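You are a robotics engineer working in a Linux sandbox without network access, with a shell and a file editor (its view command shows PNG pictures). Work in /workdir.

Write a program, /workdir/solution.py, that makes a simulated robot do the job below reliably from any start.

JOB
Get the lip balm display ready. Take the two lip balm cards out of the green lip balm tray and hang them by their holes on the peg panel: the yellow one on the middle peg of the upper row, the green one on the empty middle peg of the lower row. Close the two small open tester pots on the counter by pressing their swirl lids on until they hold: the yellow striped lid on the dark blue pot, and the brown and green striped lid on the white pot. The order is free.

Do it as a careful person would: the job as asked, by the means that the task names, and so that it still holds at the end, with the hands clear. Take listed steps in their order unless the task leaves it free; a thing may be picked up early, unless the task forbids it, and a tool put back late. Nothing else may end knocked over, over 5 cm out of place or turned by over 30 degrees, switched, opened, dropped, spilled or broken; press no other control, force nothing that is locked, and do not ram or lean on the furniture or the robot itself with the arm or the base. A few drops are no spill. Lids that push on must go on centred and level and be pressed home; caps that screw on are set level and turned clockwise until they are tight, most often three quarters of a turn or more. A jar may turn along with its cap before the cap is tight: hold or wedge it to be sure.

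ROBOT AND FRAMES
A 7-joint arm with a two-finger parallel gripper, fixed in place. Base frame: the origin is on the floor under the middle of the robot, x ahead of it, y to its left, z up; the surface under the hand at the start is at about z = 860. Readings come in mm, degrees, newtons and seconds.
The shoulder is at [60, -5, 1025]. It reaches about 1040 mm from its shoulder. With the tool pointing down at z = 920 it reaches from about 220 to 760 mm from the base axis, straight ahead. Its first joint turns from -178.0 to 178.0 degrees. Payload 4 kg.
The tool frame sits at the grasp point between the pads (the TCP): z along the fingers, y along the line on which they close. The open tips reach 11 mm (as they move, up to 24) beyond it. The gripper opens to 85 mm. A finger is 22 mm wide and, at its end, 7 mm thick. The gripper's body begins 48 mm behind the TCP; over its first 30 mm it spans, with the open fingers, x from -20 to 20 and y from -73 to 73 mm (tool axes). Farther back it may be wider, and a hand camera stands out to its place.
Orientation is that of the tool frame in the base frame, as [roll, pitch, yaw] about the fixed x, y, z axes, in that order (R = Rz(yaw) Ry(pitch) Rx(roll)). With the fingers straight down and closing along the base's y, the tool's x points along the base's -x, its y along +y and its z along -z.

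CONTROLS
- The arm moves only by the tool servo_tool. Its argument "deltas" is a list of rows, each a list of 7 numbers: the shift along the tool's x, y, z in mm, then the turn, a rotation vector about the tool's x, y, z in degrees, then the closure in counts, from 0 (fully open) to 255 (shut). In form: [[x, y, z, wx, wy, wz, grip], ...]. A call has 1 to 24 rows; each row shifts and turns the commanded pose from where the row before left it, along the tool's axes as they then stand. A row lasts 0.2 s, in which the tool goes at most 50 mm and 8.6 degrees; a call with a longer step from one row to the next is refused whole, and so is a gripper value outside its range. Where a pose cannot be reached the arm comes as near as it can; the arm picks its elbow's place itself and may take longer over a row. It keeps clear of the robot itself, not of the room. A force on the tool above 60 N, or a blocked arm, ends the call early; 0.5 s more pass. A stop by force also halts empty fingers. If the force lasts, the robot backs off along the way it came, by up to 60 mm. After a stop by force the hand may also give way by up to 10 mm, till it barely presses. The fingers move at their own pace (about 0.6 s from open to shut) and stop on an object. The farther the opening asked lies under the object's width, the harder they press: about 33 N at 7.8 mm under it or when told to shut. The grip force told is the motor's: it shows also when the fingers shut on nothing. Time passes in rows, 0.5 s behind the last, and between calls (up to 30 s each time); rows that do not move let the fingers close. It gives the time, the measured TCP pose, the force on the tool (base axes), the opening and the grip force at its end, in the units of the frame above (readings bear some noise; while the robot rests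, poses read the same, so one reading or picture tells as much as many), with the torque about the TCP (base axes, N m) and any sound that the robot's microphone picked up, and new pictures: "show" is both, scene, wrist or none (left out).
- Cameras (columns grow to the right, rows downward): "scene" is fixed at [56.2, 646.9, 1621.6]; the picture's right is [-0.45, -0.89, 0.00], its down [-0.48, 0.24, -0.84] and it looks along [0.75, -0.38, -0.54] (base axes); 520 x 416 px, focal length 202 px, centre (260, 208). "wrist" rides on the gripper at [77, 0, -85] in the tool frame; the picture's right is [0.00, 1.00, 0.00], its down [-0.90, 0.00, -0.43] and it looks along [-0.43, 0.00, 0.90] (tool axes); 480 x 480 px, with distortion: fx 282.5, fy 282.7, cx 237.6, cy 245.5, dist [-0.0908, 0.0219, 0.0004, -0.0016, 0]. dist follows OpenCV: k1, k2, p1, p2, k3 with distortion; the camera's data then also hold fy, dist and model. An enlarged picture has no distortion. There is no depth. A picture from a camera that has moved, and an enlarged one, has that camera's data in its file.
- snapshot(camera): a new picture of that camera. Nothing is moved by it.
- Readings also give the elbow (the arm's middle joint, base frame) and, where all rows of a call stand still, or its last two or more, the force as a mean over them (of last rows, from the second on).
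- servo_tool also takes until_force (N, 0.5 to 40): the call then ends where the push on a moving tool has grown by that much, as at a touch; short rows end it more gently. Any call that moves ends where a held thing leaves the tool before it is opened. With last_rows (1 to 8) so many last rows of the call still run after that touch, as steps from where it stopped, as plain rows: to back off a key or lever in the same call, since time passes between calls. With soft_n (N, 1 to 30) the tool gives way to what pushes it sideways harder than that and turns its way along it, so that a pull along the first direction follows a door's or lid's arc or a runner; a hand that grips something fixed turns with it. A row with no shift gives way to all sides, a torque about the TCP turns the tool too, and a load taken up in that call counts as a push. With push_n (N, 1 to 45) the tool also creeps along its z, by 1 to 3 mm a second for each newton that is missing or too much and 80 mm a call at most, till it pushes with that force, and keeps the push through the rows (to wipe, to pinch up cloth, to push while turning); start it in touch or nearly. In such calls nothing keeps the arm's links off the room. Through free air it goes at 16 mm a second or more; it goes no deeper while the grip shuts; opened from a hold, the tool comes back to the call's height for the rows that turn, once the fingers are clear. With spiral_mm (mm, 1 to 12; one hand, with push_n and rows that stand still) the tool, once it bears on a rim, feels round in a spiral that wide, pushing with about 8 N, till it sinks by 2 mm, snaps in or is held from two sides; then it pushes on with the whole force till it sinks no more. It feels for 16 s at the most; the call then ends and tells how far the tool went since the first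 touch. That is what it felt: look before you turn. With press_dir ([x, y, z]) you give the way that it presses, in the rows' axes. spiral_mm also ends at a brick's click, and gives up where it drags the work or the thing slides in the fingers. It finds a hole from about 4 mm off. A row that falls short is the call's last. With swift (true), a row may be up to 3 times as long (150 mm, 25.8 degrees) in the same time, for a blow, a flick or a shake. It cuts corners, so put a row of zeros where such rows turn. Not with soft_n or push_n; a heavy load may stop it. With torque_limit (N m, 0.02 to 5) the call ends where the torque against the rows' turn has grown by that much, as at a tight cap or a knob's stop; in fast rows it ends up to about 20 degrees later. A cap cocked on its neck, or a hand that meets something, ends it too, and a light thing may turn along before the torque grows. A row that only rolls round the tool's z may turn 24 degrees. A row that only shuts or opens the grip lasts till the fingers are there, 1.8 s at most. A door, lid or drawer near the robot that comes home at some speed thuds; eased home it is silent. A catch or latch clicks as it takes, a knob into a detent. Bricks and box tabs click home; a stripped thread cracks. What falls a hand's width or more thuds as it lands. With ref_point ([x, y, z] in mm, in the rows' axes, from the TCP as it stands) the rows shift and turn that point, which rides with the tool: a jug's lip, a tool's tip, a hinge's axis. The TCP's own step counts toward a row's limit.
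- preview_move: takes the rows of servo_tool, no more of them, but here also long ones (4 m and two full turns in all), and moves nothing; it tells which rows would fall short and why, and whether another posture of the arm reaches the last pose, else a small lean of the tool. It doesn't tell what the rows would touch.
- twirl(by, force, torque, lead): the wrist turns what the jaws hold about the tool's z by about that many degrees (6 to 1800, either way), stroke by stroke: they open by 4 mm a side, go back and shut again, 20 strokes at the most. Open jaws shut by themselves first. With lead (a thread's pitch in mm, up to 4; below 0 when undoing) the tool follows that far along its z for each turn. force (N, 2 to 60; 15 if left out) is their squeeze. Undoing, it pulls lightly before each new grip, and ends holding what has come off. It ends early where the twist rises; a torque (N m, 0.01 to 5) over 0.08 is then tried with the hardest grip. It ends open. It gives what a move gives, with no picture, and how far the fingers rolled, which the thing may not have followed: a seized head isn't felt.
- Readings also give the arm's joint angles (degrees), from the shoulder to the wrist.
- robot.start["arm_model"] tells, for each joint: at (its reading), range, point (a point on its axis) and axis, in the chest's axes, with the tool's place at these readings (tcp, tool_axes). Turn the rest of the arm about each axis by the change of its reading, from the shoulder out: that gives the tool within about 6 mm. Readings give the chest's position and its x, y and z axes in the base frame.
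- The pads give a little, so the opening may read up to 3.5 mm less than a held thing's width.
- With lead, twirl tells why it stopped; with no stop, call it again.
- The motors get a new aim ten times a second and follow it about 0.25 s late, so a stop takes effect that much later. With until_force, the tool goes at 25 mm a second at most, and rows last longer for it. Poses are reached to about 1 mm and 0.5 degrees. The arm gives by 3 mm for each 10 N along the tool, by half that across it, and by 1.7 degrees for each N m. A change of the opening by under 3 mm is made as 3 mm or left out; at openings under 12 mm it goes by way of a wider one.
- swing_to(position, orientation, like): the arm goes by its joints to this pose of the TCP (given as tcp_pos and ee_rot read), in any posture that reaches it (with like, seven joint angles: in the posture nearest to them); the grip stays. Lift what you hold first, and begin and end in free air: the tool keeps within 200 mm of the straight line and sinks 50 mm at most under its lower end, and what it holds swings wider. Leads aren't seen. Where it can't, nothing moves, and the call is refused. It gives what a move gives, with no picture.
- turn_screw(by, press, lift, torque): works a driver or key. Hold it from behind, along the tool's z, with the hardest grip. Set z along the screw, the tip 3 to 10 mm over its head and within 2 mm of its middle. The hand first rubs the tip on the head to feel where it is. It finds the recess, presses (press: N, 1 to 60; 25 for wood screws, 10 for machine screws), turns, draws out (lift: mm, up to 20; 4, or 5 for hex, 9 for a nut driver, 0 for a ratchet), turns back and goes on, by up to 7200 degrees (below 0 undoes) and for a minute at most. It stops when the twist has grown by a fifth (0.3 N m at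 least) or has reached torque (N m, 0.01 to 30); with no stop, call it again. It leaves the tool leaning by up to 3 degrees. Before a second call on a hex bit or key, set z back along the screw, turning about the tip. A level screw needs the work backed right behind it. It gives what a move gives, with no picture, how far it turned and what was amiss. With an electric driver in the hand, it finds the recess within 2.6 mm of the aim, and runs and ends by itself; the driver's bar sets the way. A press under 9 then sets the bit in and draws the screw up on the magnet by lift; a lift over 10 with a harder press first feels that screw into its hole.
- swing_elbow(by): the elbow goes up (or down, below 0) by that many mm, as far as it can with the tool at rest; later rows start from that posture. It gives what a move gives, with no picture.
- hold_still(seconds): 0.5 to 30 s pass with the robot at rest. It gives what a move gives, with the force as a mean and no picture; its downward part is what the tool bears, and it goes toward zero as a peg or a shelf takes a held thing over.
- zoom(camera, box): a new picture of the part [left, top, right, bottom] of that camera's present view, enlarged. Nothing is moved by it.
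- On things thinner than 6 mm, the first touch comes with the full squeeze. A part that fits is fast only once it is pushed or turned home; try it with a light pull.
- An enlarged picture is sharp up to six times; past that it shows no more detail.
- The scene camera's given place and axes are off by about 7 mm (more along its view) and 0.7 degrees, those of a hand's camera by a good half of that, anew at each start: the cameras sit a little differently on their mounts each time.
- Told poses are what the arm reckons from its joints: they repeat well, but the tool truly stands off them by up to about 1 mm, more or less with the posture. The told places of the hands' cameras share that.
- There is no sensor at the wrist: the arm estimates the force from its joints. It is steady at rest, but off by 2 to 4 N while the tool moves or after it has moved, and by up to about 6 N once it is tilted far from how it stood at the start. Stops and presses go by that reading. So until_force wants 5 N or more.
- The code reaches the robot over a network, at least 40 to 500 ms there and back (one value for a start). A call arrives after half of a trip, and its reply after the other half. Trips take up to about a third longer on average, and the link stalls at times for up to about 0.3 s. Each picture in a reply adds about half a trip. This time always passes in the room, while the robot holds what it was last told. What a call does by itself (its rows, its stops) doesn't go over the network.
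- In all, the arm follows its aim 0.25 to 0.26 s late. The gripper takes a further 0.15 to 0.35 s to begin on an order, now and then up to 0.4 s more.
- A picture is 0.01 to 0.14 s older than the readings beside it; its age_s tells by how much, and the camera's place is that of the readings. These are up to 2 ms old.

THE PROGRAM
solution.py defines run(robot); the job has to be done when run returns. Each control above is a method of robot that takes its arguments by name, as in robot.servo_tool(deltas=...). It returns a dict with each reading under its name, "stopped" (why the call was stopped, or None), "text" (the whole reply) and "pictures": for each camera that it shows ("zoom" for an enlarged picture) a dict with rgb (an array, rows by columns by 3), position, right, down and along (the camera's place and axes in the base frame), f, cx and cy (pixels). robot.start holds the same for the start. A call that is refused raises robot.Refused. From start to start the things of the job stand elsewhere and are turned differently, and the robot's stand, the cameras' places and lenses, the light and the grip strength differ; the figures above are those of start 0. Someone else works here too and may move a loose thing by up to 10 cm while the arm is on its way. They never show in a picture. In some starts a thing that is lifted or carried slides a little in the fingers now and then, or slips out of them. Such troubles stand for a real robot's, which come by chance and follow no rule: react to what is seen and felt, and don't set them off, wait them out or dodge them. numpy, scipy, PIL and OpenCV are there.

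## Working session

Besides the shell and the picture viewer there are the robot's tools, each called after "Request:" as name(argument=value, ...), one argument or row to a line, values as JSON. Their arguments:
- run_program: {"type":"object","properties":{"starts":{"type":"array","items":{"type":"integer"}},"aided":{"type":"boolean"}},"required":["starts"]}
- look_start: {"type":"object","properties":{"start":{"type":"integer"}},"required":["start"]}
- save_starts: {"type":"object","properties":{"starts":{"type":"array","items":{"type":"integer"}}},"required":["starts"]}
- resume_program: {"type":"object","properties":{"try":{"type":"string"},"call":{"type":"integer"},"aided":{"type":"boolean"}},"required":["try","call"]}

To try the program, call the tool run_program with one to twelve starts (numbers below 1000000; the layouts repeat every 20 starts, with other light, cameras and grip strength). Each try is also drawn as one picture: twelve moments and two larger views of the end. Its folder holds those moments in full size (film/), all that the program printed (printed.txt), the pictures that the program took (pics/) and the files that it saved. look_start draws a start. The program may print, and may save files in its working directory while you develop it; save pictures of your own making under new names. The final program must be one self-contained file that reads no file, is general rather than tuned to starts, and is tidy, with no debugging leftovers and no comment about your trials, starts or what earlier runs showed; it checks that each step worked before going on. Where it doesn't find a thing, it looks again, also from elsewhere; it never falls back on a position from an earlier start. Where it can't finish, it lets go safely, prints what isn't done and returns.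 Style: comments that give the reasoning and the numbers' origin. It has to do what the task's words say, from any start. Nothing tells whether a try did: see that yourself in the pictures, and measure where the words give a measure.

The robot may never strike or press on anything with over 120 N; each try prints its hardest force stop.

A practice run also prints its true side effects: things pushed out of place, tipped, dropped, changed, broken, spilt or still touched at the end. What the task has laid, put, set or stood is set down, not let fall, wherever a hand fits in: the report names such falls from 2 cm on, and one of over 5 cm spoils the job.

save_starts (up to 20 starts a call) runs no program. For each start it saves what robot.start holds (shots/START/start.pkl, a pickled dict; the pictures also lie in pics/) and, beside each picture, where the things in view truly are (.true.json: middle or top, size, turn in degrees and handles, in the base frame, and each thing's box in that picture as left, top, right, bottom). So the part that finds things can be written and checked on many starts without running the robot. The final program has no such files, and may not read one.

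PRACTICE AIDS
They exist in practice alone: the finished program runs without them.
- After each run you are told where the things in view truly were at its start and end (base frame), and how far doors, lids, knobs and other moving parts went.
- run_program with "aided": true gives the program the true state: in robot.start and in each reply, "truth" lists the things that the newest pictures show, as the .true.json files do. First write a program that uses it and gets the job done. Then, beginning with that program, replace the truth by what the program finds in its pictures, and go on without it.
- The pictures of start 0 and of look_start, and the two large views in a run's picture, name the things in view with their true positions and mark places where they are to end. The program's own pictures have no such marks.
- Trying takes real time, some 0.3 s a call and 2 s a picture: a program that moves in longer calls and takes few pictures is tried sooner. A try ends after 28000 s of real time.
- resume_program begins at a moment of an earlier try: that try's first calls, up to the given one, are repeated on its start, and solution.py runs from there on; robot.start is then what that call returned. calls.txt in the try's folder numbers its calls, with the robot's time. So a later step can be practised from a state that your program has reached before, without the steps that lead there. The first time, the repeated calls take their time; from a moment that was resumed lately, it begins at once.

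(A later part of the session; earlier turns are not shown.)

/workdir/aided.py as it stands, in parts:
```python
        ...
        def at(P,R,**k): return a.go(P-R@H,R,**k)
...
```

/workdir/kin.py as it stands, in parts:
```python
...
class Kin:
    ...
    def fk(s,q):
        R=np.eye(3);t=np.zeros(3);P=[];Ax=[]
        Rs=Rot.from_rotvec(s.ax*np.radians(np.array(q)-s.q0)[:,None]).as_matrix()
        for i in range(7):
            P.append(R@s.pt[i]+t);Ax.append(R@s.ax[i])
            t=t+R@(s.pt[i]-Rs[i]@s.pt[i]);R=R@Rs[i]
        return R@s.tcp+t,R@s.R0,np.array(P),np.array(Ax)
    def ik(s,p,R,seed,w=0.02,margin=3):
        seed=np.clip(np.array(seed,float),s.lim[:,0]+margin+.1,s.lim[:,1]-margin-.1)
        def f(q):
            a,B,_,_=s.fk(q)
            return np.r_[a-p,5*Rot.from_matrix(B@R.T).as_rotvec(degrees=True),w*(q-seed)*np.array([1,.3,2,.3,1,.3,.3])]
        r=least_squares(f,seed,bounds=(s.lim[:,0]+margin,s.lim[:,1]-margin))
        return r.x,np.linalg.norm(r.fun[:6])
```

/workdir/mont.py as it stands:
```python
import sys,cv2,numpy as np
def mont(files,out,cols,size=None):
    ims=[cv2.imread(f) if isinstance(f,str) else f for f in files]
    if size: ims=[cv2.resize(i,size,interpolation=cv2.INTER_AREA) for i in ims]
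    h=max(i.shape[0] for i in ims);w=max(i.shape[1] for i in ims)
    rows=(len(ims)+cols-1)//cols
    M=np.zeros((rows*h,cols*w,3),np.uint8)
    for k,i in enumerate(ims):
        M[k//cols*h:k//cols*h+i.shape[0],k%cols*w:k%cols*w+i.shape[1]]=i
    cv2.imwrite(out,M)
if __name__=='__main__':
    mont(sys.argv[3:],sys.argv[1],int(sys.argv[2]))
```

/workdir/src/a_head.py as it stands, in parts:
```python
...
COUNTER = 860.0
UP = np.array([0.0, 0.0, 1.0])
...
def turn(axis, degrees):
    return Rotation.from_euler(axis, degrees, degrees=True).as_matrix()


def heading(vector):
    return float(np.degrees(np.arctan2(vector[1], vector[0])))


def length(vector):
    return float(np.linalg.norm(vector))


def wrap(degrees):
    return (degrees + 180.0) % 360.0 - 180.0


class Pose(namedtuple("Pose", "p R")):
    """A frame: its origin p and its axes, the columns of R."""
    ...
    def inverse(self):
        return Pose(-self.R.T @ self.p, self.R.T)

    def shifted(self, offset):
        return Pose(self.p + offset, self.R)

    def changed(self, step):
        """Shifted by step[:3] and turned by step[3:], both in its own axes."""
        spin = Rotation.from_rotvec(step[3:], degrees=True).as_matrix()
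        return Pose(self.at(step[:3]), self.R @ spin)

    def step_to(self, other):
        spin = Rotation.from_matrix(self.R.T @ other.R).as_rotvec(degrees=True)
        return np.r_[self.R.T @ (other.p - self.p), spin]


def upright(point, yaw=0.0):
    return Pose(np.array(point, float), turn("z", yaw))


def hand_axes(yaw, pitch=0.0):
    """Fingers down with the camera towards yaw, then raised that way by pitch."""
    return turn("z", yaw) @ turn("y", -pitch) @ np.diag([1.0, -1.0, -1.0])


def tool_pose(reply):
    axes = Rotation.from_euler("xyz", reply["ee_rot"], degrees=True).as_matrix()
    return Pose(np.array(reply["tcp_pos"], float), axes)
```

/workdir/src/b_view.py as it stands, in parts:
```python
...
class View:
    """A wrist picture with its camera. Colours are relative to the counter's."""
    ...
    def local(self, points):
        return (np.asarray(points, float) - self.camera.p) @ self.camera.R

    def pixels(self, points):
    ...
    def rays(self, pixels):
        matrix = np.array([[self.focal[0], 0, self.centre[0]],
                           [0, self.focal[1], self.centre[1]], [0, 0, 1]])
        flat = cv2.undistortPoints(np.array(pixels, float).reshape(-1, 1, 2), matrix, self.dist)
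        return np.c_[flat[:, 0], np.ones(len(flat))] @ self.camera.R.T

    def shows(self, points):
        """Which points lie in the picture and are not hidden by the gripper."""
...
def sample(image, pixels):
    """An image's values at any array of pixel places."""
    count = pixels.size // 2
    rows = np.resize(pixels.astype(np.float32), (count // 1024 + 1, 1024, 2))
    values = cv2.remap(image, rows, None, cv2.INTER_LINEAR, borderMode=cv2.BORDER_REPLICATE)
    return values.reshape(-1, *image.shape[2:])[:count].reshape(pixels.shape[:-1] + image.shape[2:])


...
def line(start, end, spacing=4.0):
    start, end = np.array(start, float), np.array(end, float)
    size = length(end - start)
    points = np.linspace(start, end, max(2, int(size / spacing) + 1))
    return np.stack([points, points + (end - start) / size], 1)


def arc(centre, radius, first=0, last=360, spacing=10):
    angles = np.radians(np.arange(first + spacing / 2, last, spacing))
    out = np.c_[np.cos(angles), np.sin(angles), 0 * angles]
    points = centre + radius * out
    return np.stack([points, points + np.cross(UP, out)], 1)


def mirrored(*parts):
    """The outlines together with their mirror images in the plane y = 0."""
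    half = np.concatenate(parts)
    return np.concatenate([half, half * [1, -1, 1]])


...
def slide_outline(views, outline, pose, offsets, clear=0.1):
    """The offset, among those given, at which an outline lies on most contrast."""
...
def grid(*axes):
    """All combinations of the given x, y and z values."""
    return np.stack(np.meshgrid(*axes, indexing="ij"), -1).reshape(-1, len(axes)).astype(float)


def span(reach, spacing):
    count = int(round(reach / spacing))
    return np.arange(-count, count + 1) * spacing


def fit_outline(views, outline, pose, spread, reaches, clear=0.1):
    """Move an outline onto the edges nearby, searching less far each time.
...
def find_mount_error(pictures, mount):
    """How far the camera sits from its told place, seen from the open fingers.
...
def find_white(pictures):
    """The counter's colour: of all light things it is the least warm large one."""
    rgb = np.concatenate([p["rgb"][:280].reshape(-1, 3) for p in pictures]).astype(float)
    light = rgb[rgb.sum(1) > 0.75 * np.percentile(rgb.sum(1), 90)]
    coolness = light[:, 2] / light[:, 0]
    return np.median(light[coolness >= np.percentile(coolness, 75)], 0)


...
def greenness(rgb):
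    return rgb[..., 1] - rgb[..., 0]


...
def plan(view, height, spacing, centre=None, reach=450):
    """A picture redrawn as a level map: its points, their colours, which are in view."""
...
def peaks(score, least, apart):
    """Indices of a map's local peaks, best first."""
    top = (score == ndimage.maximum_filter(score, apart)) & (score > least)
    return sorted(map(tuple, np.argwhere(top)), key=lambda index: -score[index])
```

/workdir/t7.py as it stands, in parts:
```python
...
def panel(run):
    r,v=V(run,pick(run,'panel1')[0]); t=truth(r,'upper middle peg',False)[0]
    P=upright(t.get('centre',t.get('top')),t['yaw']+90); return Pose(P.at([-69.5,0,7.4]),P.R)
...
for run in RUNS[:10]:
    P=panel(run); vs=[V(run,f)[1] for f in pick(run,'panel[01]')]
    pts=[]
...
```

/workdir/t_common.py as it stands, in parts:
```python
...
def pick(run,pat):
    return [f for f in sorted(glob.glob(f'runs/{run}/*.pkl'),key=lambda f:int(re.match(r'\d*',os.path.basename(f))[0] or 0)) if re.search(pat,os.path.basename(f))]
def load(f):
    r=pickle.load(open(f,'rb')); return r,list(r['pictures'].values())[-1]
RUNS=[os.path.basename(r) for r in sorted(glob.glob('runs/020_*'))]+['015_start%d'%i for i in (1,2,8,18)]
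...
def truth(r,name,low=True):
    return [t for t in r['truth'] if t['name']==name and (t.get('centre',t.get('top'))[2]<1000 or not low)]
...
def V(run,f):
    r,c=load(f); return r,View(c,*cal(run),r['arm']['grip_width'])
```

View /workdir/v/a.png

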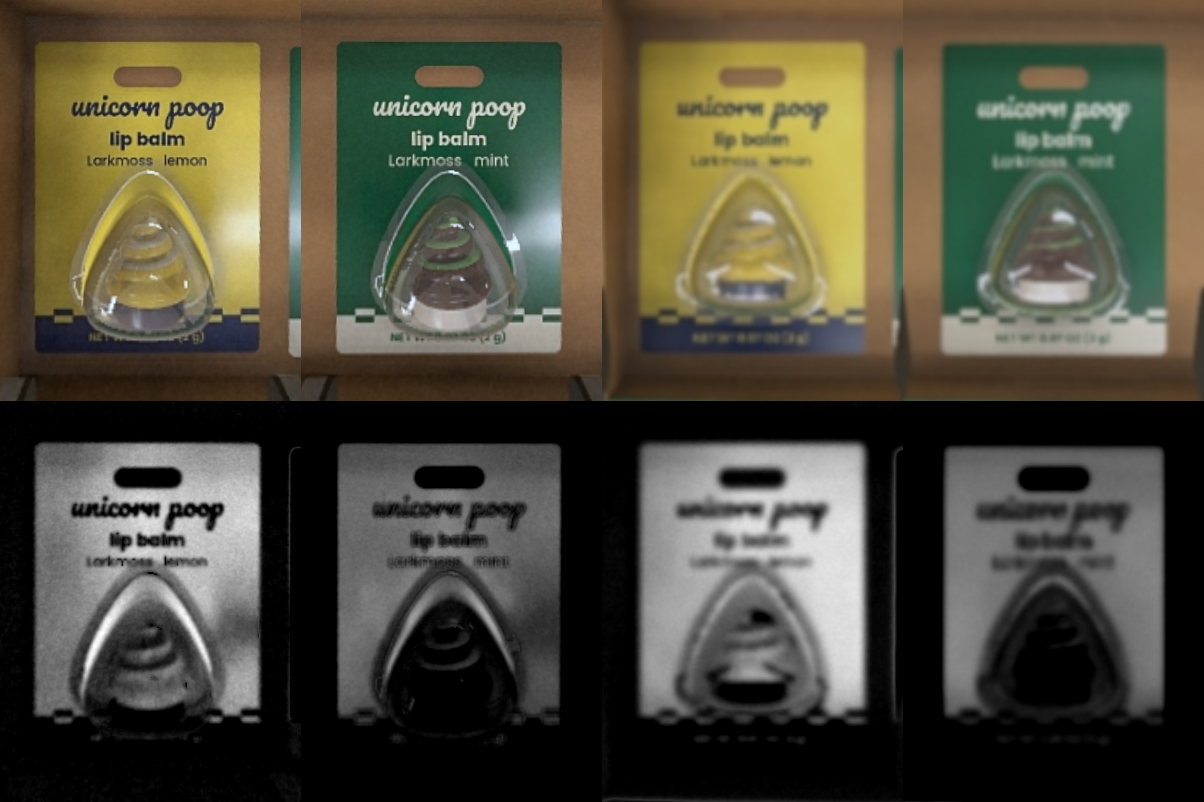

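```bash
cd /workdir && cat >> src/b_view.py <<'E'


class Pattern:
    """Points of a thing where a colour measure is high, and others where it is low.

    The measure is cut off at full, so that a match scores 1 at best in any light.
    """

    def __init__(self, measure, full, high, low):
        self.measure = lambda rgb: np.clip(measure(rgb) / full, 0, 1) - 0.5
        self.points = np.concatenate([high, low])
        self.weights = np.r_[np.full(len(high), 1 / len(high)), np.full(len(low), -1 / len(low))]

    def search(self, view, height, spacing=3.0):
        """Level poses at one height that match, as (score, pose), best first."""
        points, rgb, shown = plan(view, height, spacing)
        values = (self.measure(rgb) * shown).astype(np.float32)
        half = int(np.abs(self.points).max() * 1.5 / spacing)
        yaws, scores = np.arange(0, 360, 10), []
        for yaw in yaws:
            cells = np.rint(upright(np.zeros(3), yaw).at(self.points) / spacing).astype(int) + half
            kernel = np.zeros((2 * half + 1, 2 * half + 1), np.float32)
            np.add.at(kernel, (cells[:, 0], cells[:, 1]), self.weights)
            scores.append(cv2.filter2D(values, -1, kernel, borderType=cv2.BORDER_CONSTANT))
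        score, best = np.max(scores, 0), np.argmax(scores, 0)
        return [(float(score[index]), upright(points[index], yaws[best[index]]))
                for index in peaks(score, 0.2, 15)]

    def match(self, views, pose, spread, rounds=12, count=400):
        """The best pose near a given one and its score, by ever narrower random trials."""
        chance = np.random.default_rng(0)
        maps = [cv2.GaussianBlur(self.measure(view.rgb).astype(np.float32), (0, 0), 1.0) for view in views]
        steps = chance.normal(size=(4 * count, 6)) * spread
        for _ in range(rounds):
            spins = Rotation.from_rotvec(steps[:, 3:], degrees=True).as_matrix()
            points = pose.at(self.points @ spins.transpose(0, 2, 1) + steps[:, None, :3])
            scores = np.mean([(sample(values, view.pixels(points)) * view.shows(points)) @ self.weights
                              for view, values in zip(views, maps)], 0)
            best = steps[np.argsort(-scores)[:count // 10]]
            mixes = chance.integers(len(best), size=(3, count))
            steps = np.r_[best, best[mixes[0] // 2] + 0.6 * (best[mixes[1]] - best[mixes[2]])]
        return pose.changed(best[0]), float(scores.max())
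E
cat > src/d_card.py <<'E'


# ---------------------------------------------------------------- cards and pegs

# A card's frame: origin in the middle of its printed face, x towards the slot, z out
# of the face. The card measures 125 by 90 mm, its slot 8.3 by 27.4 mm.
SLOT = np.array([48.6, 0.0, 0.0])
SLOT_EDGES = mirrored(line([52.75, 1, 0], [52.75, 9, 0], 2), line([44.45, 1, 0], [44.45, 9, 0], 2),
                      arc([48.6, 9.55, 0], 4.15, 0, 180, 30))
CARD_EDGES = np.concatenate([SLOT_EDGES, mirrored(line([-5, 45, 0], [58, 45, 0], 3),
                                                  line([62.5, 1.5, 0], [62.5, 41, 0], 3))])


def front_pattern(hue):
    """The card's colour along its rim, but not outside, in the slot or on the foot band."""
    inside = mirrored(line([-40, 41, 0], [58, 41, 0], 7), line([58, 3, 0], [58, 35, 0], 6),
                      line([48, 19, 0], [48, 33, 0], 6), line([0, 33, 0], [24, 33, 0], 8))
    outside = mirrored(line([-40, 49, 0], [62, 49, 0], 7), line([66.5, 3, 0], [66.5, 42, 0], 6),
                       line([48.6, 1, 0], [48.6, 10, 0], 1.5), line([-55, 20, 0], [-55, 41, 0], 7))
    return Pattern(hue, 0.15, inside[:, 0], outside[:, 0])


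Card = namedtuple("Card", "name front drop")
YELLOW_CARD = Card("yellow card", front_pattern(yellowness), 0.0)
GREEN_CARD = Card("green card", front_pattern(greenness), 180.0)

# The panel's frame: origin at the tip of the upper middle peg, x into the panel.
# The green header, 700 by 100 mm, stands 136 mm behind that tip and 75 mm over it.
TIP_HEIGHT = 1367.4
HEADER = Pattern(
    greenness, 0.15,
    mirrored(line([136, 10, 82], [136, 330, 82], 40), line([136, 10, 168], [136, 330, 168], 40),
             line([136, 342, 85], [136, 342, 165], 10))[:, 0],
    mirrored(line([136, 10, 66], [136, 330, 66], 40), line([136, 10, 188], [136, 330, 188], 40),
             line([136, 362, 85], [136, 362, 165], 10))[:, 0])

# A peg is a 4.6 mm rod whose last 13 mm are bent up by 35 degrees. The frame of its tip
# has z out of the end face and x upwards, just like a card that is ready to go on.
BEND = 35.0
TIP = Pose(np.zeros(3), turn("y", BEND - 90))
ROD = TIP.inverse().at([[15, 2.3, -7.4], [60, 2.3, -7.4]])
PEG_EDGES = np.concatenate([arc(np.zeros(3), 2.3, spacing=12), mirrored(line(*ROD, 4))])


def find_header(views, first_look):
    """The panel's pose and how well it matches; first_look is a guess, or None."""
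    pose = first_look
    if pose is None:
        view = views[-1]
        blobs, _ = ndimage.label(greenness(view.rgb) > 0.12)
        sizes = np.bincount(blobs.ravel(), minlength=2)[1:]
        if sizes.max() < 1000:
            return None, 0.0
        ray = view.rays([ndimage.center_of_mass(blobs == 1 + sizes.argmax())[::-1]])[0]
        middle = view.camera.p + ray * (TIP_HEIGHT + 125 - view.camera.p[2]) / min(ray[2], -0.1)
        pose = upright(middle, heading(view.tool.R[:, 2]))
        pose = Pose(np.r_[pose.at([-136, 0, 0])[:2], TIP_HEIGHT], pose.R)
    return HEADER.match(views, pose, [50, 120, 0, 0, 0, 20], rounds=25)


def find_tip(views, guess, reach):
    """The frame of a peg's tip from enlarged pictures, and its share of matched edges."""
    pose = guess
    for spacing in (1.0, 0.4):
        offsets = grid(span(reach, spacing), span(reach, spacing), span(1.5 * reach, 2.5 * spacing))
        pose = slide_outline(views, PEG_EDGES, pose, offsets @ guess.R.T, 0.08)
        reach = 2.0
    return fit_outline(views, PEG_EDGES, pose, [1, 1, 2, 0, 0, 0], (1.0, 0.6), 0.05)
E
cat > t8.py <<'E'
exec(open('t_common.py').read())
import time
for run in RUNS:
    o=run[4:].ljust(8)
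    for card,nm in ((YELLOW_CARD,'lemon lip balm'),(GREEN_CARD,'mint lip balm')):
        C=[];t0=time.time()
        for f in pick(run,'survey')[:3]:
            r,v=V(run,f)
            if truth(r,nm): t=truth(r,nm)[0]; P0=upright([*t['centre'][:2],864],t['yaw']+90)
            C+=[(s,p,v) for s,p in card.front.search(v,864)]
        C.sort(key=lambda x:-x[0]); e=P0.step_to(C[0][1]); bad=[s for s,p,v in C if length(p.p-P0.p)>30]
        o+=f'| {C[0][0]:.2f} {e[[0,1,5]].round()} bad {max(bad+[0]):.2f} {time.time()-t0:.1f}s'
        r,v=V(run,pick(run,'cardlook')[0 if nm[0]=='l' else -1]); t=truth(r,nm)
        if t and t[0]['tilt']<3:
            P0=upright([*t[0]['centre'][:2],864],t[0]['yaw']+90);t0=time.time()
            s,p=card.front.search(v,864)[0]; p,s=card.front.match([v],p,[4,4,6,8,8,5]); o+=f' m{s:.2f} {P0.step_to(p).round()}'
            p,s=fit_outline([v],CARD_EDGES,p,[3,3,5,8,8,3],(4,2,1)); o+=f' f{s:.2f} {P0.step_to(p).round(1)} {time.time()-t0:.1f}s'
    print(o)
E
python t8.py
```

```text
start20 | 0.93 [-1.  4. -1.] bad 0.46 0.6s m0.99 [ 1.  2.  0. -1. -4.  0.] f1.00 [1.3 2.1 0.4 0.9 0.1 0.2] 0.2s| 0.95 [ 3.  6. -1.] bad 0.41 0.3s m1.00 [ 2.  2. -4.  0. -2. -0.] f1.00 [ 1.3  2.1  0.1  0.9 -0.   0.2] 0.2s
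start24 | 0.81 [-1.  2. -1.] bad 0.45 0.5s m0.96 [-3.  2.  8. -5.  0.  0.] f1.00 [-1.4  2.1 -0.5 -0.2 -0.3 -0.1] 0.2s| 0.97 [-4.  3. -1.] bad 0.37 0.3s m1.00 [-0.  2. -6. -0. -1. -0.] f1.00 [-1.1  1.9 -2.2 -0.4  0.1 -0.1] 0.2s
start25 | 0.75 [ 1. -4. -1.] bad 0.41 0.5s m0.97 [ 0. -2.  4.  4.  0.  1.] f1.00 [ 1.3 -0.7 -0.9 -0.   0.3  0.2] 0.2s| 0.90 [ 1. -1. -1.] bad 0.46 0.3s m1.00 [ 2. -0. -7. -2.  2. -0.] f1.00 [ 1.  -0.8 -3.5 -0.5 -0.6  0.1] 0.2s
start27 | 0.79 [-1.  3. -1.] bad 0.39 0.5s m0.98 [-2.  0.  6.  3.  2.  1.] f0.99 [-0.8  1.2 -0.3  0.1  0.8  0. ] 0.2s| 0.95 [-1.  3. -1.] bad 0.49 0.3s
start29 | 0.86 [-1.  1. -1.] bad 0.55 0.5s m0.98 [-1.  0.  7. -4. -0.  1.] f1.00 [-0.   0.7  0.8 -0.   0.6  0.5] 0.2s| 0.94 [-1.  1. -1.] bad 0.31 0.3s m0.99 [ 1.  1. -5.  2. -3.  0.] f1.00 [ 0.4  0.5 -0.4  0.2  0.2  0.5] 0.2s
start3  | 0.79 [ 0. -4. -1.] bad 0.45 0.5s m0.97 [-1. -3.  5.  4.  3.  1.] f1.00 [-0.6 -1.5 -0.9 -0.1 -0.  -0.1] 0.2s| 0.96 [ 0. -4. -1.] bad 0.40 0.3s m1.00 [ 1. -1. -8. -2.  2. -1.] f1.00 [-0.1 -1.4 -3.7  0.   0.7 -0.2] 0.2s
start30 | 0.89 [ 1.  3. -1.] bad 0.54 0.5s m0.99 [ 1.  2.  0. -5. -4. -1.] f1.00 [ 1.3  1.1 -0.3  0.4  0.1  0.3] 0.2s| 0.96 [ 4.  3. -1.] bad 0.51 0.3s m1.00 [ 2.  2. -5.  1. -3. -0.] f1.00 [ 1.5  1.5 -0.8 -0.2  0.   0.1] 0.2s
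start31 | 0.74 [ 1. -3. -1.] bad 0.40 0.5s m0.97 [-0. -1.  6.  4.  2.  1.] f1.00 [ 0.7  0.1  0.  -0.5  0.1 -0. ] 0.2s| 0.91 [ 1.  0. -1.] bad 0.48 0.3s m1.00 [ 1. -0. -7. -0. -0. -0.] f1.00 [ 0.6 -0.1 -2.  -0.3  0.4 -0.1] 0.2s
start32 | 0.89 [2. 3. 4.] bad 0.40 0.5s m0.99 [ 2.  0. -2. -2.  0.  0.] f1.00 [ 1.1  0.4 -0.8 -0.1 -0.4  0.4] 0.2s| 0.95 [0. 1. 4.] bad 0.34 0.3s m0.99 [ 2.  1. -4.  1. -3. -0.] f1.00 [ 1.3  0.9 -0.7 -0.   0.2  0.3] 0.2s
start6  | 0.83 [ 4.  4. -1.] bad 0.43 0.5s m0.99 [ 1. -1.  7.  5.  2.  1.] f1.00 [ 2.   0.7  1.4  0.3  0.6 -0. ] 0.2s| 0.97 [ 3.  2. -1.] bad 0.33 0.3s m1.00 [ 3.  0. -6.  1. -2. -0.] f1.00 [ 2.5  0.3 -3.3 -0.6 -1.8 -0.2] 0.2s
start1  | 0.84 [ 2.  3. -1.] bad 0.51 0.5s m0.99 [-0. -1.  5.  7. -1.  1.] f1.00 [ 0.8  0.8 -0.2  0.   0.5 -0. ] 0.2s| 0.95 [ 2.  3. -1.] bad 0.31 0.3s m1.00 [ 1.  0. -7.  2. -4. -0.] f1.00 [ 0.9  0.6 -2.3  0.1 -0.7 -0.1] 0.2s
start2  | 0.81 [1. 2. 4.] bad 0.47 0.5s m0.99 [ 1. -1.  3.  4.  3.  1.] f1.00 [ 1.   0.2 -0.7  0.1  0.3  0.4] 0.2s| 0.93 [-1.  0.  4.] bad 0.33 0.3s m1.00 [ 2.  1. -4. -2.  3. -0.] f1.00 [ 0.4  0.7 -1.3 -0.9  0.6  0.1] 0.2s
start8  | 0.79 [-1. -1.  4.] bad 0.45 0.5s m0.98 [-2. -1.  6.  5. -0.  1.] f1.00 [-0.2  0.2 -0.1 -0.1  1.1  0. ] 0.2s| 0.91 [-3. -2.  4.] bad 0.46 0.3s m0.99 [ 0.  1. -6. -2. -2. -0.] f1.00 [-0.3  0.3 -2.2 -0.5  0.3 -0. ] 0.2s
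start18 | 0.89 [-1. -2. -1.] bad 0.53 0.5s m0.99 [-0. -0. -2. -2. -1. -0.] f1.00 [-0.3 -0.2 -0.5 -0.3  0.3  0. ] 0.2s| 0.98 [-4. -2. -1.] bad 0.36 0.3s m1.00 [-0. -0. -7. -1. -2.  0.] f1.00 [-0.6 -0.5 -0.8  0.4  0.7  0.2] 0.2s
```

```bash
cd /workdir && cat > t9.py <<'E'
exec(open('t_common.py').read())
import time
def panel(run):
    r,v=V(run,pick(run,'panel1')[0]); t=truth(r,'upper middle peg',False)[0]
    P=upright(t.get('centre',t.get('top')),t['yaw']+90); return Pose(P.at([-69.5,0,7.4]),P.R)
for run in RUNS:
    P=panel(run); vs=[V(run,f)[1] for f in pick(run,'panel[01]')]; t0=time.time()
    p,s=HEADER.match(vs,P.changed(np.array([40,100,0,0,0,10.])),[50,120,0,0,0,20],rounds=25)
    o=run[4:].ljust(8)+f'{s:.2f} {P.step_to(p)[[0,1,5]].round(1)} {time.time()-t0:.1f}s'
    for nm,d in (('tipup',0),('tiplo',180)):
        vs=[V(run,f)[1] for f in pick(run,nm)]; t0=time.time()
        q,s=find_tip(vs,p.shifted([0,0,-d])*TIP,12); o+=f'| {s:.2f} {P.shifted([0,0,-d]).inverse().at(q.p)} {time.time()-t0:.1f}s'
    print(o)
E
python t9.py
```

```text
start20 0.75 [ 5.9 25.1 -2.5] 0.2s| 0.43 [11.7  15.16  0.57] 0.1s| 0.31 [-10.18  19.54  11.77] 0.0s
start24 0.82 [7.9 4.1 0.3] 0.2s| 0.58 [21.56  1.2  -0.11] 0.1s| 0.40 [ 1.75  3.08 -3.35] 0.1s
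start25 0.79 [ 8.2 29.2 -4. ] 0.2s| 0.29 [26.14 16.32 -7.22] 0.0s| 0.11 [14.45 24.7  -8.44] 0.0s
start27 0.80 [ 9.3 22.1 -2.3] 0.2s| 0.34 [26.84  9.44 -2.74] 0.1s| 0.26 [14.44 17.93 -9.79] 0.1s
start29 0.76 [ 6.9 31.5 -4.4] 0.2s| 0.30 [24.4  16.38 -3.52] 0.0s| 0.38 [ 11.01  28.2  -15.74] 0.0s
start3  0.84 [ 9.4 18.2 -3.2] 0.2s| 0.57 [24.76  4.5  -7.84] 0.1s| 0.14 [14.89 10.43  3.6 ] 0.1s
start30 0.77 [ 6.2 28.9 -3.4] 0.2s| 0.23 [14.91 14.86 -1.24] 0.0s| 0.19 [ 3.01 18.84 -6.77] 0.0s
start31 0.79 [ 5.8  3.3 -0.4] 0.2s| 0.55 [24.68  0.2  -0.59] 0.1s| 0.61 [ 2.39  0.15 -0.18] 0.1s
start32 0.79 [ 5.4 17.9 -2.1] 0.2s| 0.48 [21.82  6.27 -5.45] 0.1s| 0.44 [20.61  5.63 -5.2 ] 0.1s
start6  0.79 [ 6.2 29.  -4. ] 0.2s| 0.37 [26.55 14.46 -1.93] 0.0s| 0.17 [ 18.59  15.59 -11.  ] 0.0s
start1  0.77 [ 7.5 24.6 -3.1] 0.2s| 0.28 [25.12 12.35 -0.85] 0.0s| 0.17 [19.01 24.09 -9.05] 0.0s
start2  0.82 [ 4.3  9.2 -1. ] 0.2s| 0.43 [27.93 -0.76 -2.01] 0.1s| 0.39 [-6.79  2.27  1.44] 0.1s
start8  0.77 [ 7.   9.  -1.2] 0.2s| 0.44 [16.88  0.18 -0.6 ] 0.1s| 0.38 [ 0.63  0.19 -0.12] 0.1s
start18 0.82 [ 7.   9.9 -1.3] 0.2s| 0.48 [16.26 -1.09 -1.27] 0.1s| 0.36 [25.35  0.4  -0.52] 0.1s
```

```bash
cd /workdir && cat > src/e_arm.py <<'E'


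# ---------------------------------------------------------------- the arm

class Dropped(Exception):
    """The held thing has left the fingers."""


class Failed(Exception):
    """A step did not work out; the text says which."""


# From the arm model: the shoulder's place and the lengths of upper arm, forearm and hand.
SHOULDER = np.array([60.0, 0.0, 1025.0])
UPPER_ARM, FOREARM, HAND = 420.8, 314.4, 309.5


def bearing(point):
    return heading(point - SHOULDER)


def joints_for(pose):
    """Joint angles with the elbow up, or None where the arm cannot take that pose."""
    wrist = pose.at([0, 0, -HAND]) - SHOULDER
    reach = length(wrist)
    # The elbow joint's stops, at 2 and 145 degrees, with a margin.
    if not 252 < reach < 728:
        return None
    lean = np.degrees(np.arctan2(length(wrist[:2]), wrist[2]))
    upper, fore = (np.degrees(np.arccos((a * a + reach * reach - b * b) / (2 * a * reach)))
                   for a, b in ((UPPER_ARM, FOREARM), (FOREARM, UPPER_ARM)))
    hand = (turn("z", heading(wrist)) @ turn("y", lean + fore)).T @ pose.R @ turn("z", 180)
    roll, bend, spin = Rotation.from_matrix(hand).as_euler("ZYZ", degrees=True)
    joints = np.array([heading(wrist), lean - upper, 0, upper + fore, roll, bend, spin])
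    return joints if bend < 114 and abs(spin) < 172 else None


def around_base(angle, radius, height, pitch=0.0):
    """A pose of the hand that faces away from the shoulder."""
    return Pose(upright([*SHOULDER[:2], 0], angle).at([radius, 0, height]), hand_axes(angle, pitch))
E
cat > t10.py <<'E'
exec(open('t_common.py').read())
from kin import Kin
st=pickle.load(open('shots/0/start.pkl','rb')); K=Kin(st)
print(st['arm_model']['point'],st['arm_model']['tcp'])
print({tuple(np.round(pickle.load(open(f'shots/{s}/start.pkl','rb'))['chest position'])) for s in range(20)})
for P in (around_base(30,385,1220,22),Pose(np.array([731,160,1132.]),hand_axes(0,55)),Pose(np.array([400,200,886.]),hand_axes(60,0)),Pose(np.array([216,9,886.]),hand_axes(0,-12)),around_base(0,545,1586,80)):
    j=joints_for(P); print(j,K.ik(P.p,P.R,[bearing(P.p),10,0,110,0,70,0])[0], K.fk(j)[0]-P.p, Rotation.from_matrix(K.fk(j)[1].T@P.R).as_rotvec(degrees=True))
E
python t10.py; grep -h "grip 130\|grip 255\|TIGHT" runs/020_start{20,24,31}/log.txt | cut -c1-170 | head -12; grep -h "left the tool" runs/020_start*/log.txt | cut -c1-250 | head -3
```

```text
[[60.0, 0.0, -128.4], [60.0, -5.4, 0.0], [122.9, -11.5, 200.8], [187.4, -5.1, 401.0], [390.1, -53.2, 409.5], [492.4, -80.6, 414.0], [492.4, -80.4, 246.6]] [492.3, -80.4, 104.5]
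{(np.float64(-0.0), np.float64(-0.0), np.float64(1025.0))}
[30.   -5.31  0.   83.76  0.   79.55 -0.  ] [29.8  -5.32  0.07 83.76 -0.09 79.56  0.27] [-0.65  1.16 -0.02] [-0. -0. -0.]
[ 20.97  21.14   0.    88.94 -46.72  23.75  56.58] [ 26.04  21.05   7.41  89.09  40.2   21.96 -51.52] [-65.31 170.63   0.3 ] [-34.36  -0.    24.05]
[ 30.47  23.25   0.   110.17   0.    46.57 -29.53] [ 30.08  23.26  -0.26 110.15   0.15  46.59  29.59] [-0.66  1.13 -0.06] [ -0.01  -0.   -59.07]
[  2.34   5.07   0.   139.26   0.66  47.66   1.84] [  2.21   5.05   0.22 139.26  -0.58  47.68  -1.54] [ 0.21 -3.91 -0.08] [ 0.97 -0.    4.57]
[ 0.   -0.98  0.   52.88  0.   48.1  -0.  ] [-0.21 -0.99  0.09 52.89 -0.4  48.1   0.33] [0.01 1.3  0.03] [-0.   -0.   -0.01]
grip 130 -> [455.0, 384.9, 887.0] [-179.8, 0.0, 1.1] F [1.2, -0.2, -1.7] w 46.4 t 47.8  
TIGHT 139 16.1 None
grip 130 -> [455.3, 282.4, 887.1] [-180.0, -0.1, 1.1] F [-0.8, 0.6, -0.7] w 46.4 t 87.3  
TIGHT 139 14.6 None
grip 255 -> [310.2, 380.2, 886.4] [-180.0, 0.2, -0.1] F [-0.3, 0.0, -0.3] w 32.3 t 128.3  
grip 255 -> [309.5, -0.0, 886.4] [-179.7, -0.1, 0.1] F [0.7, 0.7, -0.1] w 32.3 t 159.9  
grip 130 -> [527.9, 286.9, 887.2] [180.0, -0.1, 1.0] F [-1.3, 0.7, 0.7] w 46.6 t 56.6  
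TIGHT 139 22.1 None
grip 130 -> [528.6, 184.3, 887.5] [-179.8, -0.1, 1.2] F [-2.3, 2.3, -0.4] w 46.2 t 105.0  
grip 255 -> [310.1, 330.4, 886.3] [180.0, 0.0, 0.1] F [-0.9, 1.8, 0.4] w 32.6 t 157.1  
grip 255 -> [310.1, -49.8, 887.6] [-179.9, 0.0, -11.2] F [-2.8, 3.5, 6.7] w 31.4 t 208.3  
grip 255 -> [356.9, 65.5, 885.9] [-180.0, -0.2, 0.1] F [-0.7, 1.4, 0.0] w 32.9 t 232.6  
swing [350.  135.  956.2] -> [351.7, 95.5, 956.9] [180.0, 0.0, -1.9] F [-2.8, 4.0, -1.8] w 0.0 t 213.7 the held thing left the tool; the commanded pose is now the measured one 
go [357.   66.  956.2] -> [356.7, 66.3, 956.4] [-180.0, -0.2, 0.1] F [-1.6, -0.3, -1.2] w 0.0 t 235.2 stopped in row 5: the held thing left the tool; the commanded pose is now the measured one 
SAID stopped in row 5: the held thing left the tool; the commanded pose is now the measured one None
```

```bash
cd /workdir && python - <<'E'
s=open('src/e_arm.py').read()
a=s.index('    roll, bend, spin = Rotation'); b=s.index('def around_base')
s=s[:a]+'''    roll, bend, spin = -heading(hand[:, 2]), angle_between(hand[:, 2], UP), heading(-hand[2])
    joints = np.array([heading(wrist), lean - upper, 0, upper + fore, roll, bend, spin])
    return joints if bend < 114 and abs(spin) < 172 else None


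'''+s[b:]
s+='''

def arc_between(start, goal):
    """Poses on a way round the base; the wrist turns through its middle, not its stop."""
    def polar(pose):
        angle = bearing(pose.p)
        spin = Rotation.from_matrix(hand_axes(angle).T @ pose.R).as_rotvec(degrees=True)
        return np.r_[angle, length((pose.p - SHOULDER)[:2]), pose.p[2], spin]

    first, last = polar(start), polar(goal)
    count = 1 + int(max(length(goal.p - start.p) / 80, length(last[3:] - first[3:]) / 45))
    return [around_base(*mix[:3]).changed(np.r_[0, 0, 0, mix[3:]])
            for mix in np.linspace(first, last, count + 1)[1:]]


class Arm:
    """Moves to poses in the base frame and takes pictures with the hand's camera."""

    def __init__(self, robot):
        self.robot, self.reply = robot, robot.start
        # Rows add up on the commanded pose, not on the measured one, so it is kept here.
        self.aim = self.pose
        self.closure, self.holding = 0, False
        self.picture = robot.start["pictures"]["wrist"]
        self.mount = self.pose.inverse() * View(self.picture, upright(np.zeros(3))).camera
        self.mount_error, self.white = np.zeros(3), 200.0

    @property
    def pose(self):
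        return tool_pose(self.reply)

    @property
    def heard(self):
        return self.reply.get("heard") or ""

    def check_hold(self):
        if self.holding and (self.reply["gripper_force"] < 1.5 or self.reply["grip_width"] < 15
                             or "left the tool" in (self.reply["stopped"] or "")):
            self.holding = False
            raise Dropped

    def move(self, *goals, pace=45.0, touch=None):
        """Go straight from goal to goal, pace mm to a row. False if a touch ended it."""
        poses = [self.aim]
        for goal in goals:
            start, step = poses[-1], poses[-1].step_to(goal)
            count = 1 + int(max(length(step[:3]) / pace, length(step[3:]) / min(pace / 2, 8.0)))
            poses += [start.changed(step * k / count) for k in range(1, count + 1)]
        while len(poses) > 1:
            part, poses = poses[:25], poses[24:]
            rows = [[*map(float, a.step_to(b)), self.closure] for a, b in zip(part, part[1:])]
            self.reply = self.robot.servo_tool(deltas=rows, **({"until_force": touch} if touch else {}))
            self.aim, stopped = part[-1], self.reply["stopped"]
            if stopped and touch and "left the tool" not in stopped:
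                # The command stays on its line, as far along as the tool has come.
                way = (part[-1].p - part[-2].p) / length(part[-1].p - part[-2].p)
                self.aim = self.aim.shifted(way * ((self.pose.p - self.aim.p) @ way))
            elif stopped or length(self.pose.p - self.aim.p) > 30:
                self.aim = self.pose
                self.check_hold()
                raise Failed(f"the arm did not get through ({stopped or 'out of reach'})")
            self.check_hold()
            if stopped:
                return False
        return True

    def travel(self, goal, height=COUNTER + 130):
        """Go to a pose above all that stands on the counter; the returns bin is 85 mm high."""
        start, end = (pose.shifted(UP * max(0.0, height - pose.p[2])) for pose in (self.aim, goal))
        self.move(start, *arc_between(start, end), goal)

    def swing(self, goal):
        """Go by the joints, which also puts the elbow back up. For high poses only."""
        with warnings.catch_warnings(action="ignore"):
            angles = Rotation.from_matrix(goal.R).as_euler("xyz", degrees=True)
        try:
            self.reply = self.robot.swing_to(position=goal.p.tolist(), orientation=angles.tolist(),
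                                             like=joints_for(goal).tolist())
            self.aim = self.pose if self.reply["stopped"] else goal
        except self.robot.Refused:
            self.travel(goal)

    def grip(self, closure):
        self.closure = closure
        self.reply = self.robot.servo_tool(deltas=[[0, 0, 0, 0, 0, 0, closure]])
        self.check_hold()

    def let_go(self, closure):
        self.holding = False
        self.grip(closure)

    def view(self, picture):
        return View(picture, self.mount, self.mount_error, self.white, self.reply["grip_width"])

    def snapshot(self):
        return self.robot.snapshot(camera="wrist")["pictures"]["wrist"]

    def look(self):
        return self.view(self.snapshot())

    def zoom(self, point, size):
        """An enlarged picture, about size mm wide, around a point."""
        whole = self.view(self.picture)
        whole.camera = self.pose * self.mount * upright(self.mount_error)
        # An 80 pixel box is enlarged six times; a smaller one shows no more.
        half = int(np.clip(size / 2 * whole.focal[0] / max(whole.local(point)[2], 50.0), 40, 200))
        u, v = np.clip(whole.pixels(point), half, np.array(whole.rgb.shape[1::-1]) - half).astype(int).tolist()
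        reply = self.robot.zoom(camera="wrist", box=[u - half, v - half, u + half, v + half])
        return self.view(reply["pictures"]["zoom"])
'''
open('src/e_arm.py','w').write(s)
s=open('src/a_head.py').read()
s=s.replace('''def wrap(degrees)''','''def angle_between(first, second):
    return float(np.degrees(np.arctan2(length(np.cross(first, second)), first @ second)))


def wrap(degrees)''')
open('src/a_head.py','w').write(s)
E
python --version; python t10.py | tail -5
cat > dev_tail.py <<'E'


# ======== development harness (not part of the final program)
import sys, pickle, traceback, time
np.set_printoptions(precision=1, suppress=True, linewidth=200)
class Spy:
    def __init__(s, robot):
        s.r = robot; s.start = robot.start; s.Refused = robot.Refused; s.n = 0; s.arm = robot.start; s.T = {}; s.see(robot.start); s.hook = None
    def see(s, r):
        for t in r.get('truth', []):
            c = t.get('centre', t.get('top'))
            if t['name'].endswith('lip balm') and c[2] > 1000: continue
            s.T[t['name']] = t
    def __getattr__(s, name):
        def call(**k):
            if s.hook: k = s.hook(name, k) or k
            r = getattr(s.r, name)(**k); s.n += 1; s.see(r)
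            who = [f.name for f in traceback.extract_stack()[:-1] if f.name not in ('move', 'look', 'zoom', 'snapshot', 'grip', 'let_go', 'travel', 'swing', '<listcomp>', '<genexpr>')][-1]
            if 'tcp_pos' in r:
                s.arm = r
                print(f"  {s.n} {who} {name[:5]} t{r['time_s']} p{r['tcp_pos']} r{r['ee_rot']} F{r['ft_force']} w{r['grip_width']} g{r['gripper_force']} q{np.round(r['joint angles']).astype(int).tolist()}", (r['stopped'] or '')[:70], 'HEARD ' + r['heard'] if r.get('heard') else '', 'SHORT' if 'short' in r['text'] else '')
            if r.get('pictures'):
                d = dict(r); d['arm'] = {k: s.arm[k] for k in ('tcp_pos', 'ee_rot', 'grip_width', 'joint angles')}
                pickle.dump(d, open('%03d_%s.pkl' % (s.n, who), 'wb')); print(f'  {s.n} {who} {name}')
            return r
        return call
_run = run
def run(robot):
    global SPY
    out = open('log.txt', 'w', buffering=1); sys.stdout = out; SPY = Spy(robot)
    if 'inject' in globals(): inject(SPY)
    try: _run(SPY)
    except Exception: traceback.print_exc(file=out)
    finally: sys.stdout = sys.__stdout__; out.close()
    print(''.join([l for l in open('log.txt') if not l.startswith(' ')][-8:])[-600:], 'calls', SPY.n, 't', SPY.arm['time_s'])
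E
cat > x1.py <<'E'
def run(robot):
    arm=Arm(robot); pics=[]
    for b in (-35,10,55):
        arm.swing(around_base(b,385,1220,22)); pics.append(arm.snapshot())
    arm.mount_error=find_mount_error(pics,arm.mount)[0]; arm.white=find_white(pics)
    vs=[]
    def header(b):
        arm.swing(around_base(b,520,1600,76)); vs.append(arm.look())
    header(5); header(-35)
    t=SPY.T['upper middle peg']; P=upright(t.get('centre',t.get('top')),t['yaw']+90); P=Pose(P.at([-69.5,0,7.4]),P.R)
    print('TIP',P.p,heading(P.R[:,0]))
    yaw=heading(P.R[:,0])
    def front():
        arm.travel(Pose(P.at([-240,0,220]),hand_axes(yaw,72))); arm.look()
    front()
    def tips(d):
        T=P.shifted([0,0,-d])*TIP
        for y in (-40,0,40):
            arm.move(Pose(T.at([-83.5,y,53.5]),hand_axes(yaw,55))); arm.zoom(T.p,60)
    arm.move(Pose((P*TIP).at([-83.5,0,153.5]),hand_axes(yaw,55)))
    tips(0); tips(180)
    T=P.shifted([0,0,-180])
    for pitch in (55,62,70,75):
        R=hand_axes(yaw,pitch); g=Pose(T.at([-10,0,-7.4])-R@[83.5,0,23.5],R); print(' J',joints_for(g)); arm.move(g,pace=10)
E
cat src/[a-e]_*.py x1.py dev_tail.py > solution.py
```

```text
Python 3.13.15
[30.   -5.31  0.   83.76 -0.   79.55  0.  ] [29.8  -5.32  0.07 83.76 -0.09 79.56  0.27] [-0.65  1.16 -0.02] [-0. -0. -0.]
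[ 20.97  21.14   0.    88.94  46.72  23.75 -56.58] [ 26.04  21.05   7.41  89.09  40.2   21.96 -51.52] [-0.5   1.01 -0.26] [-0.    0.   -0.01]
[ 30.47  23.25   0.   110.17  -0.    46.57  29.53] [ 30.08  23.26  -0.26 110.15   0.15  46.59  29.59] [-0.71  1.16 -0.06] [-0.   -0.   -0.01]
[  2.34   5.07   0.   139.26  -0.66  47.66  -1.84] [  2.21   5.05   0.22 139.26  -0.58  47.68  -1.54] [ 0.01  1.33 -0.07] [-0.01 -0.   -0.  ]
[ 0.   -0.98  0.   52.88 -0.   48.1   0.  ] [-0.21 -0.99  0.09 52.89 -0.4  48.1   0.33] [0.01 1.3  0.03] [-0.   -0.   -0.01]
```

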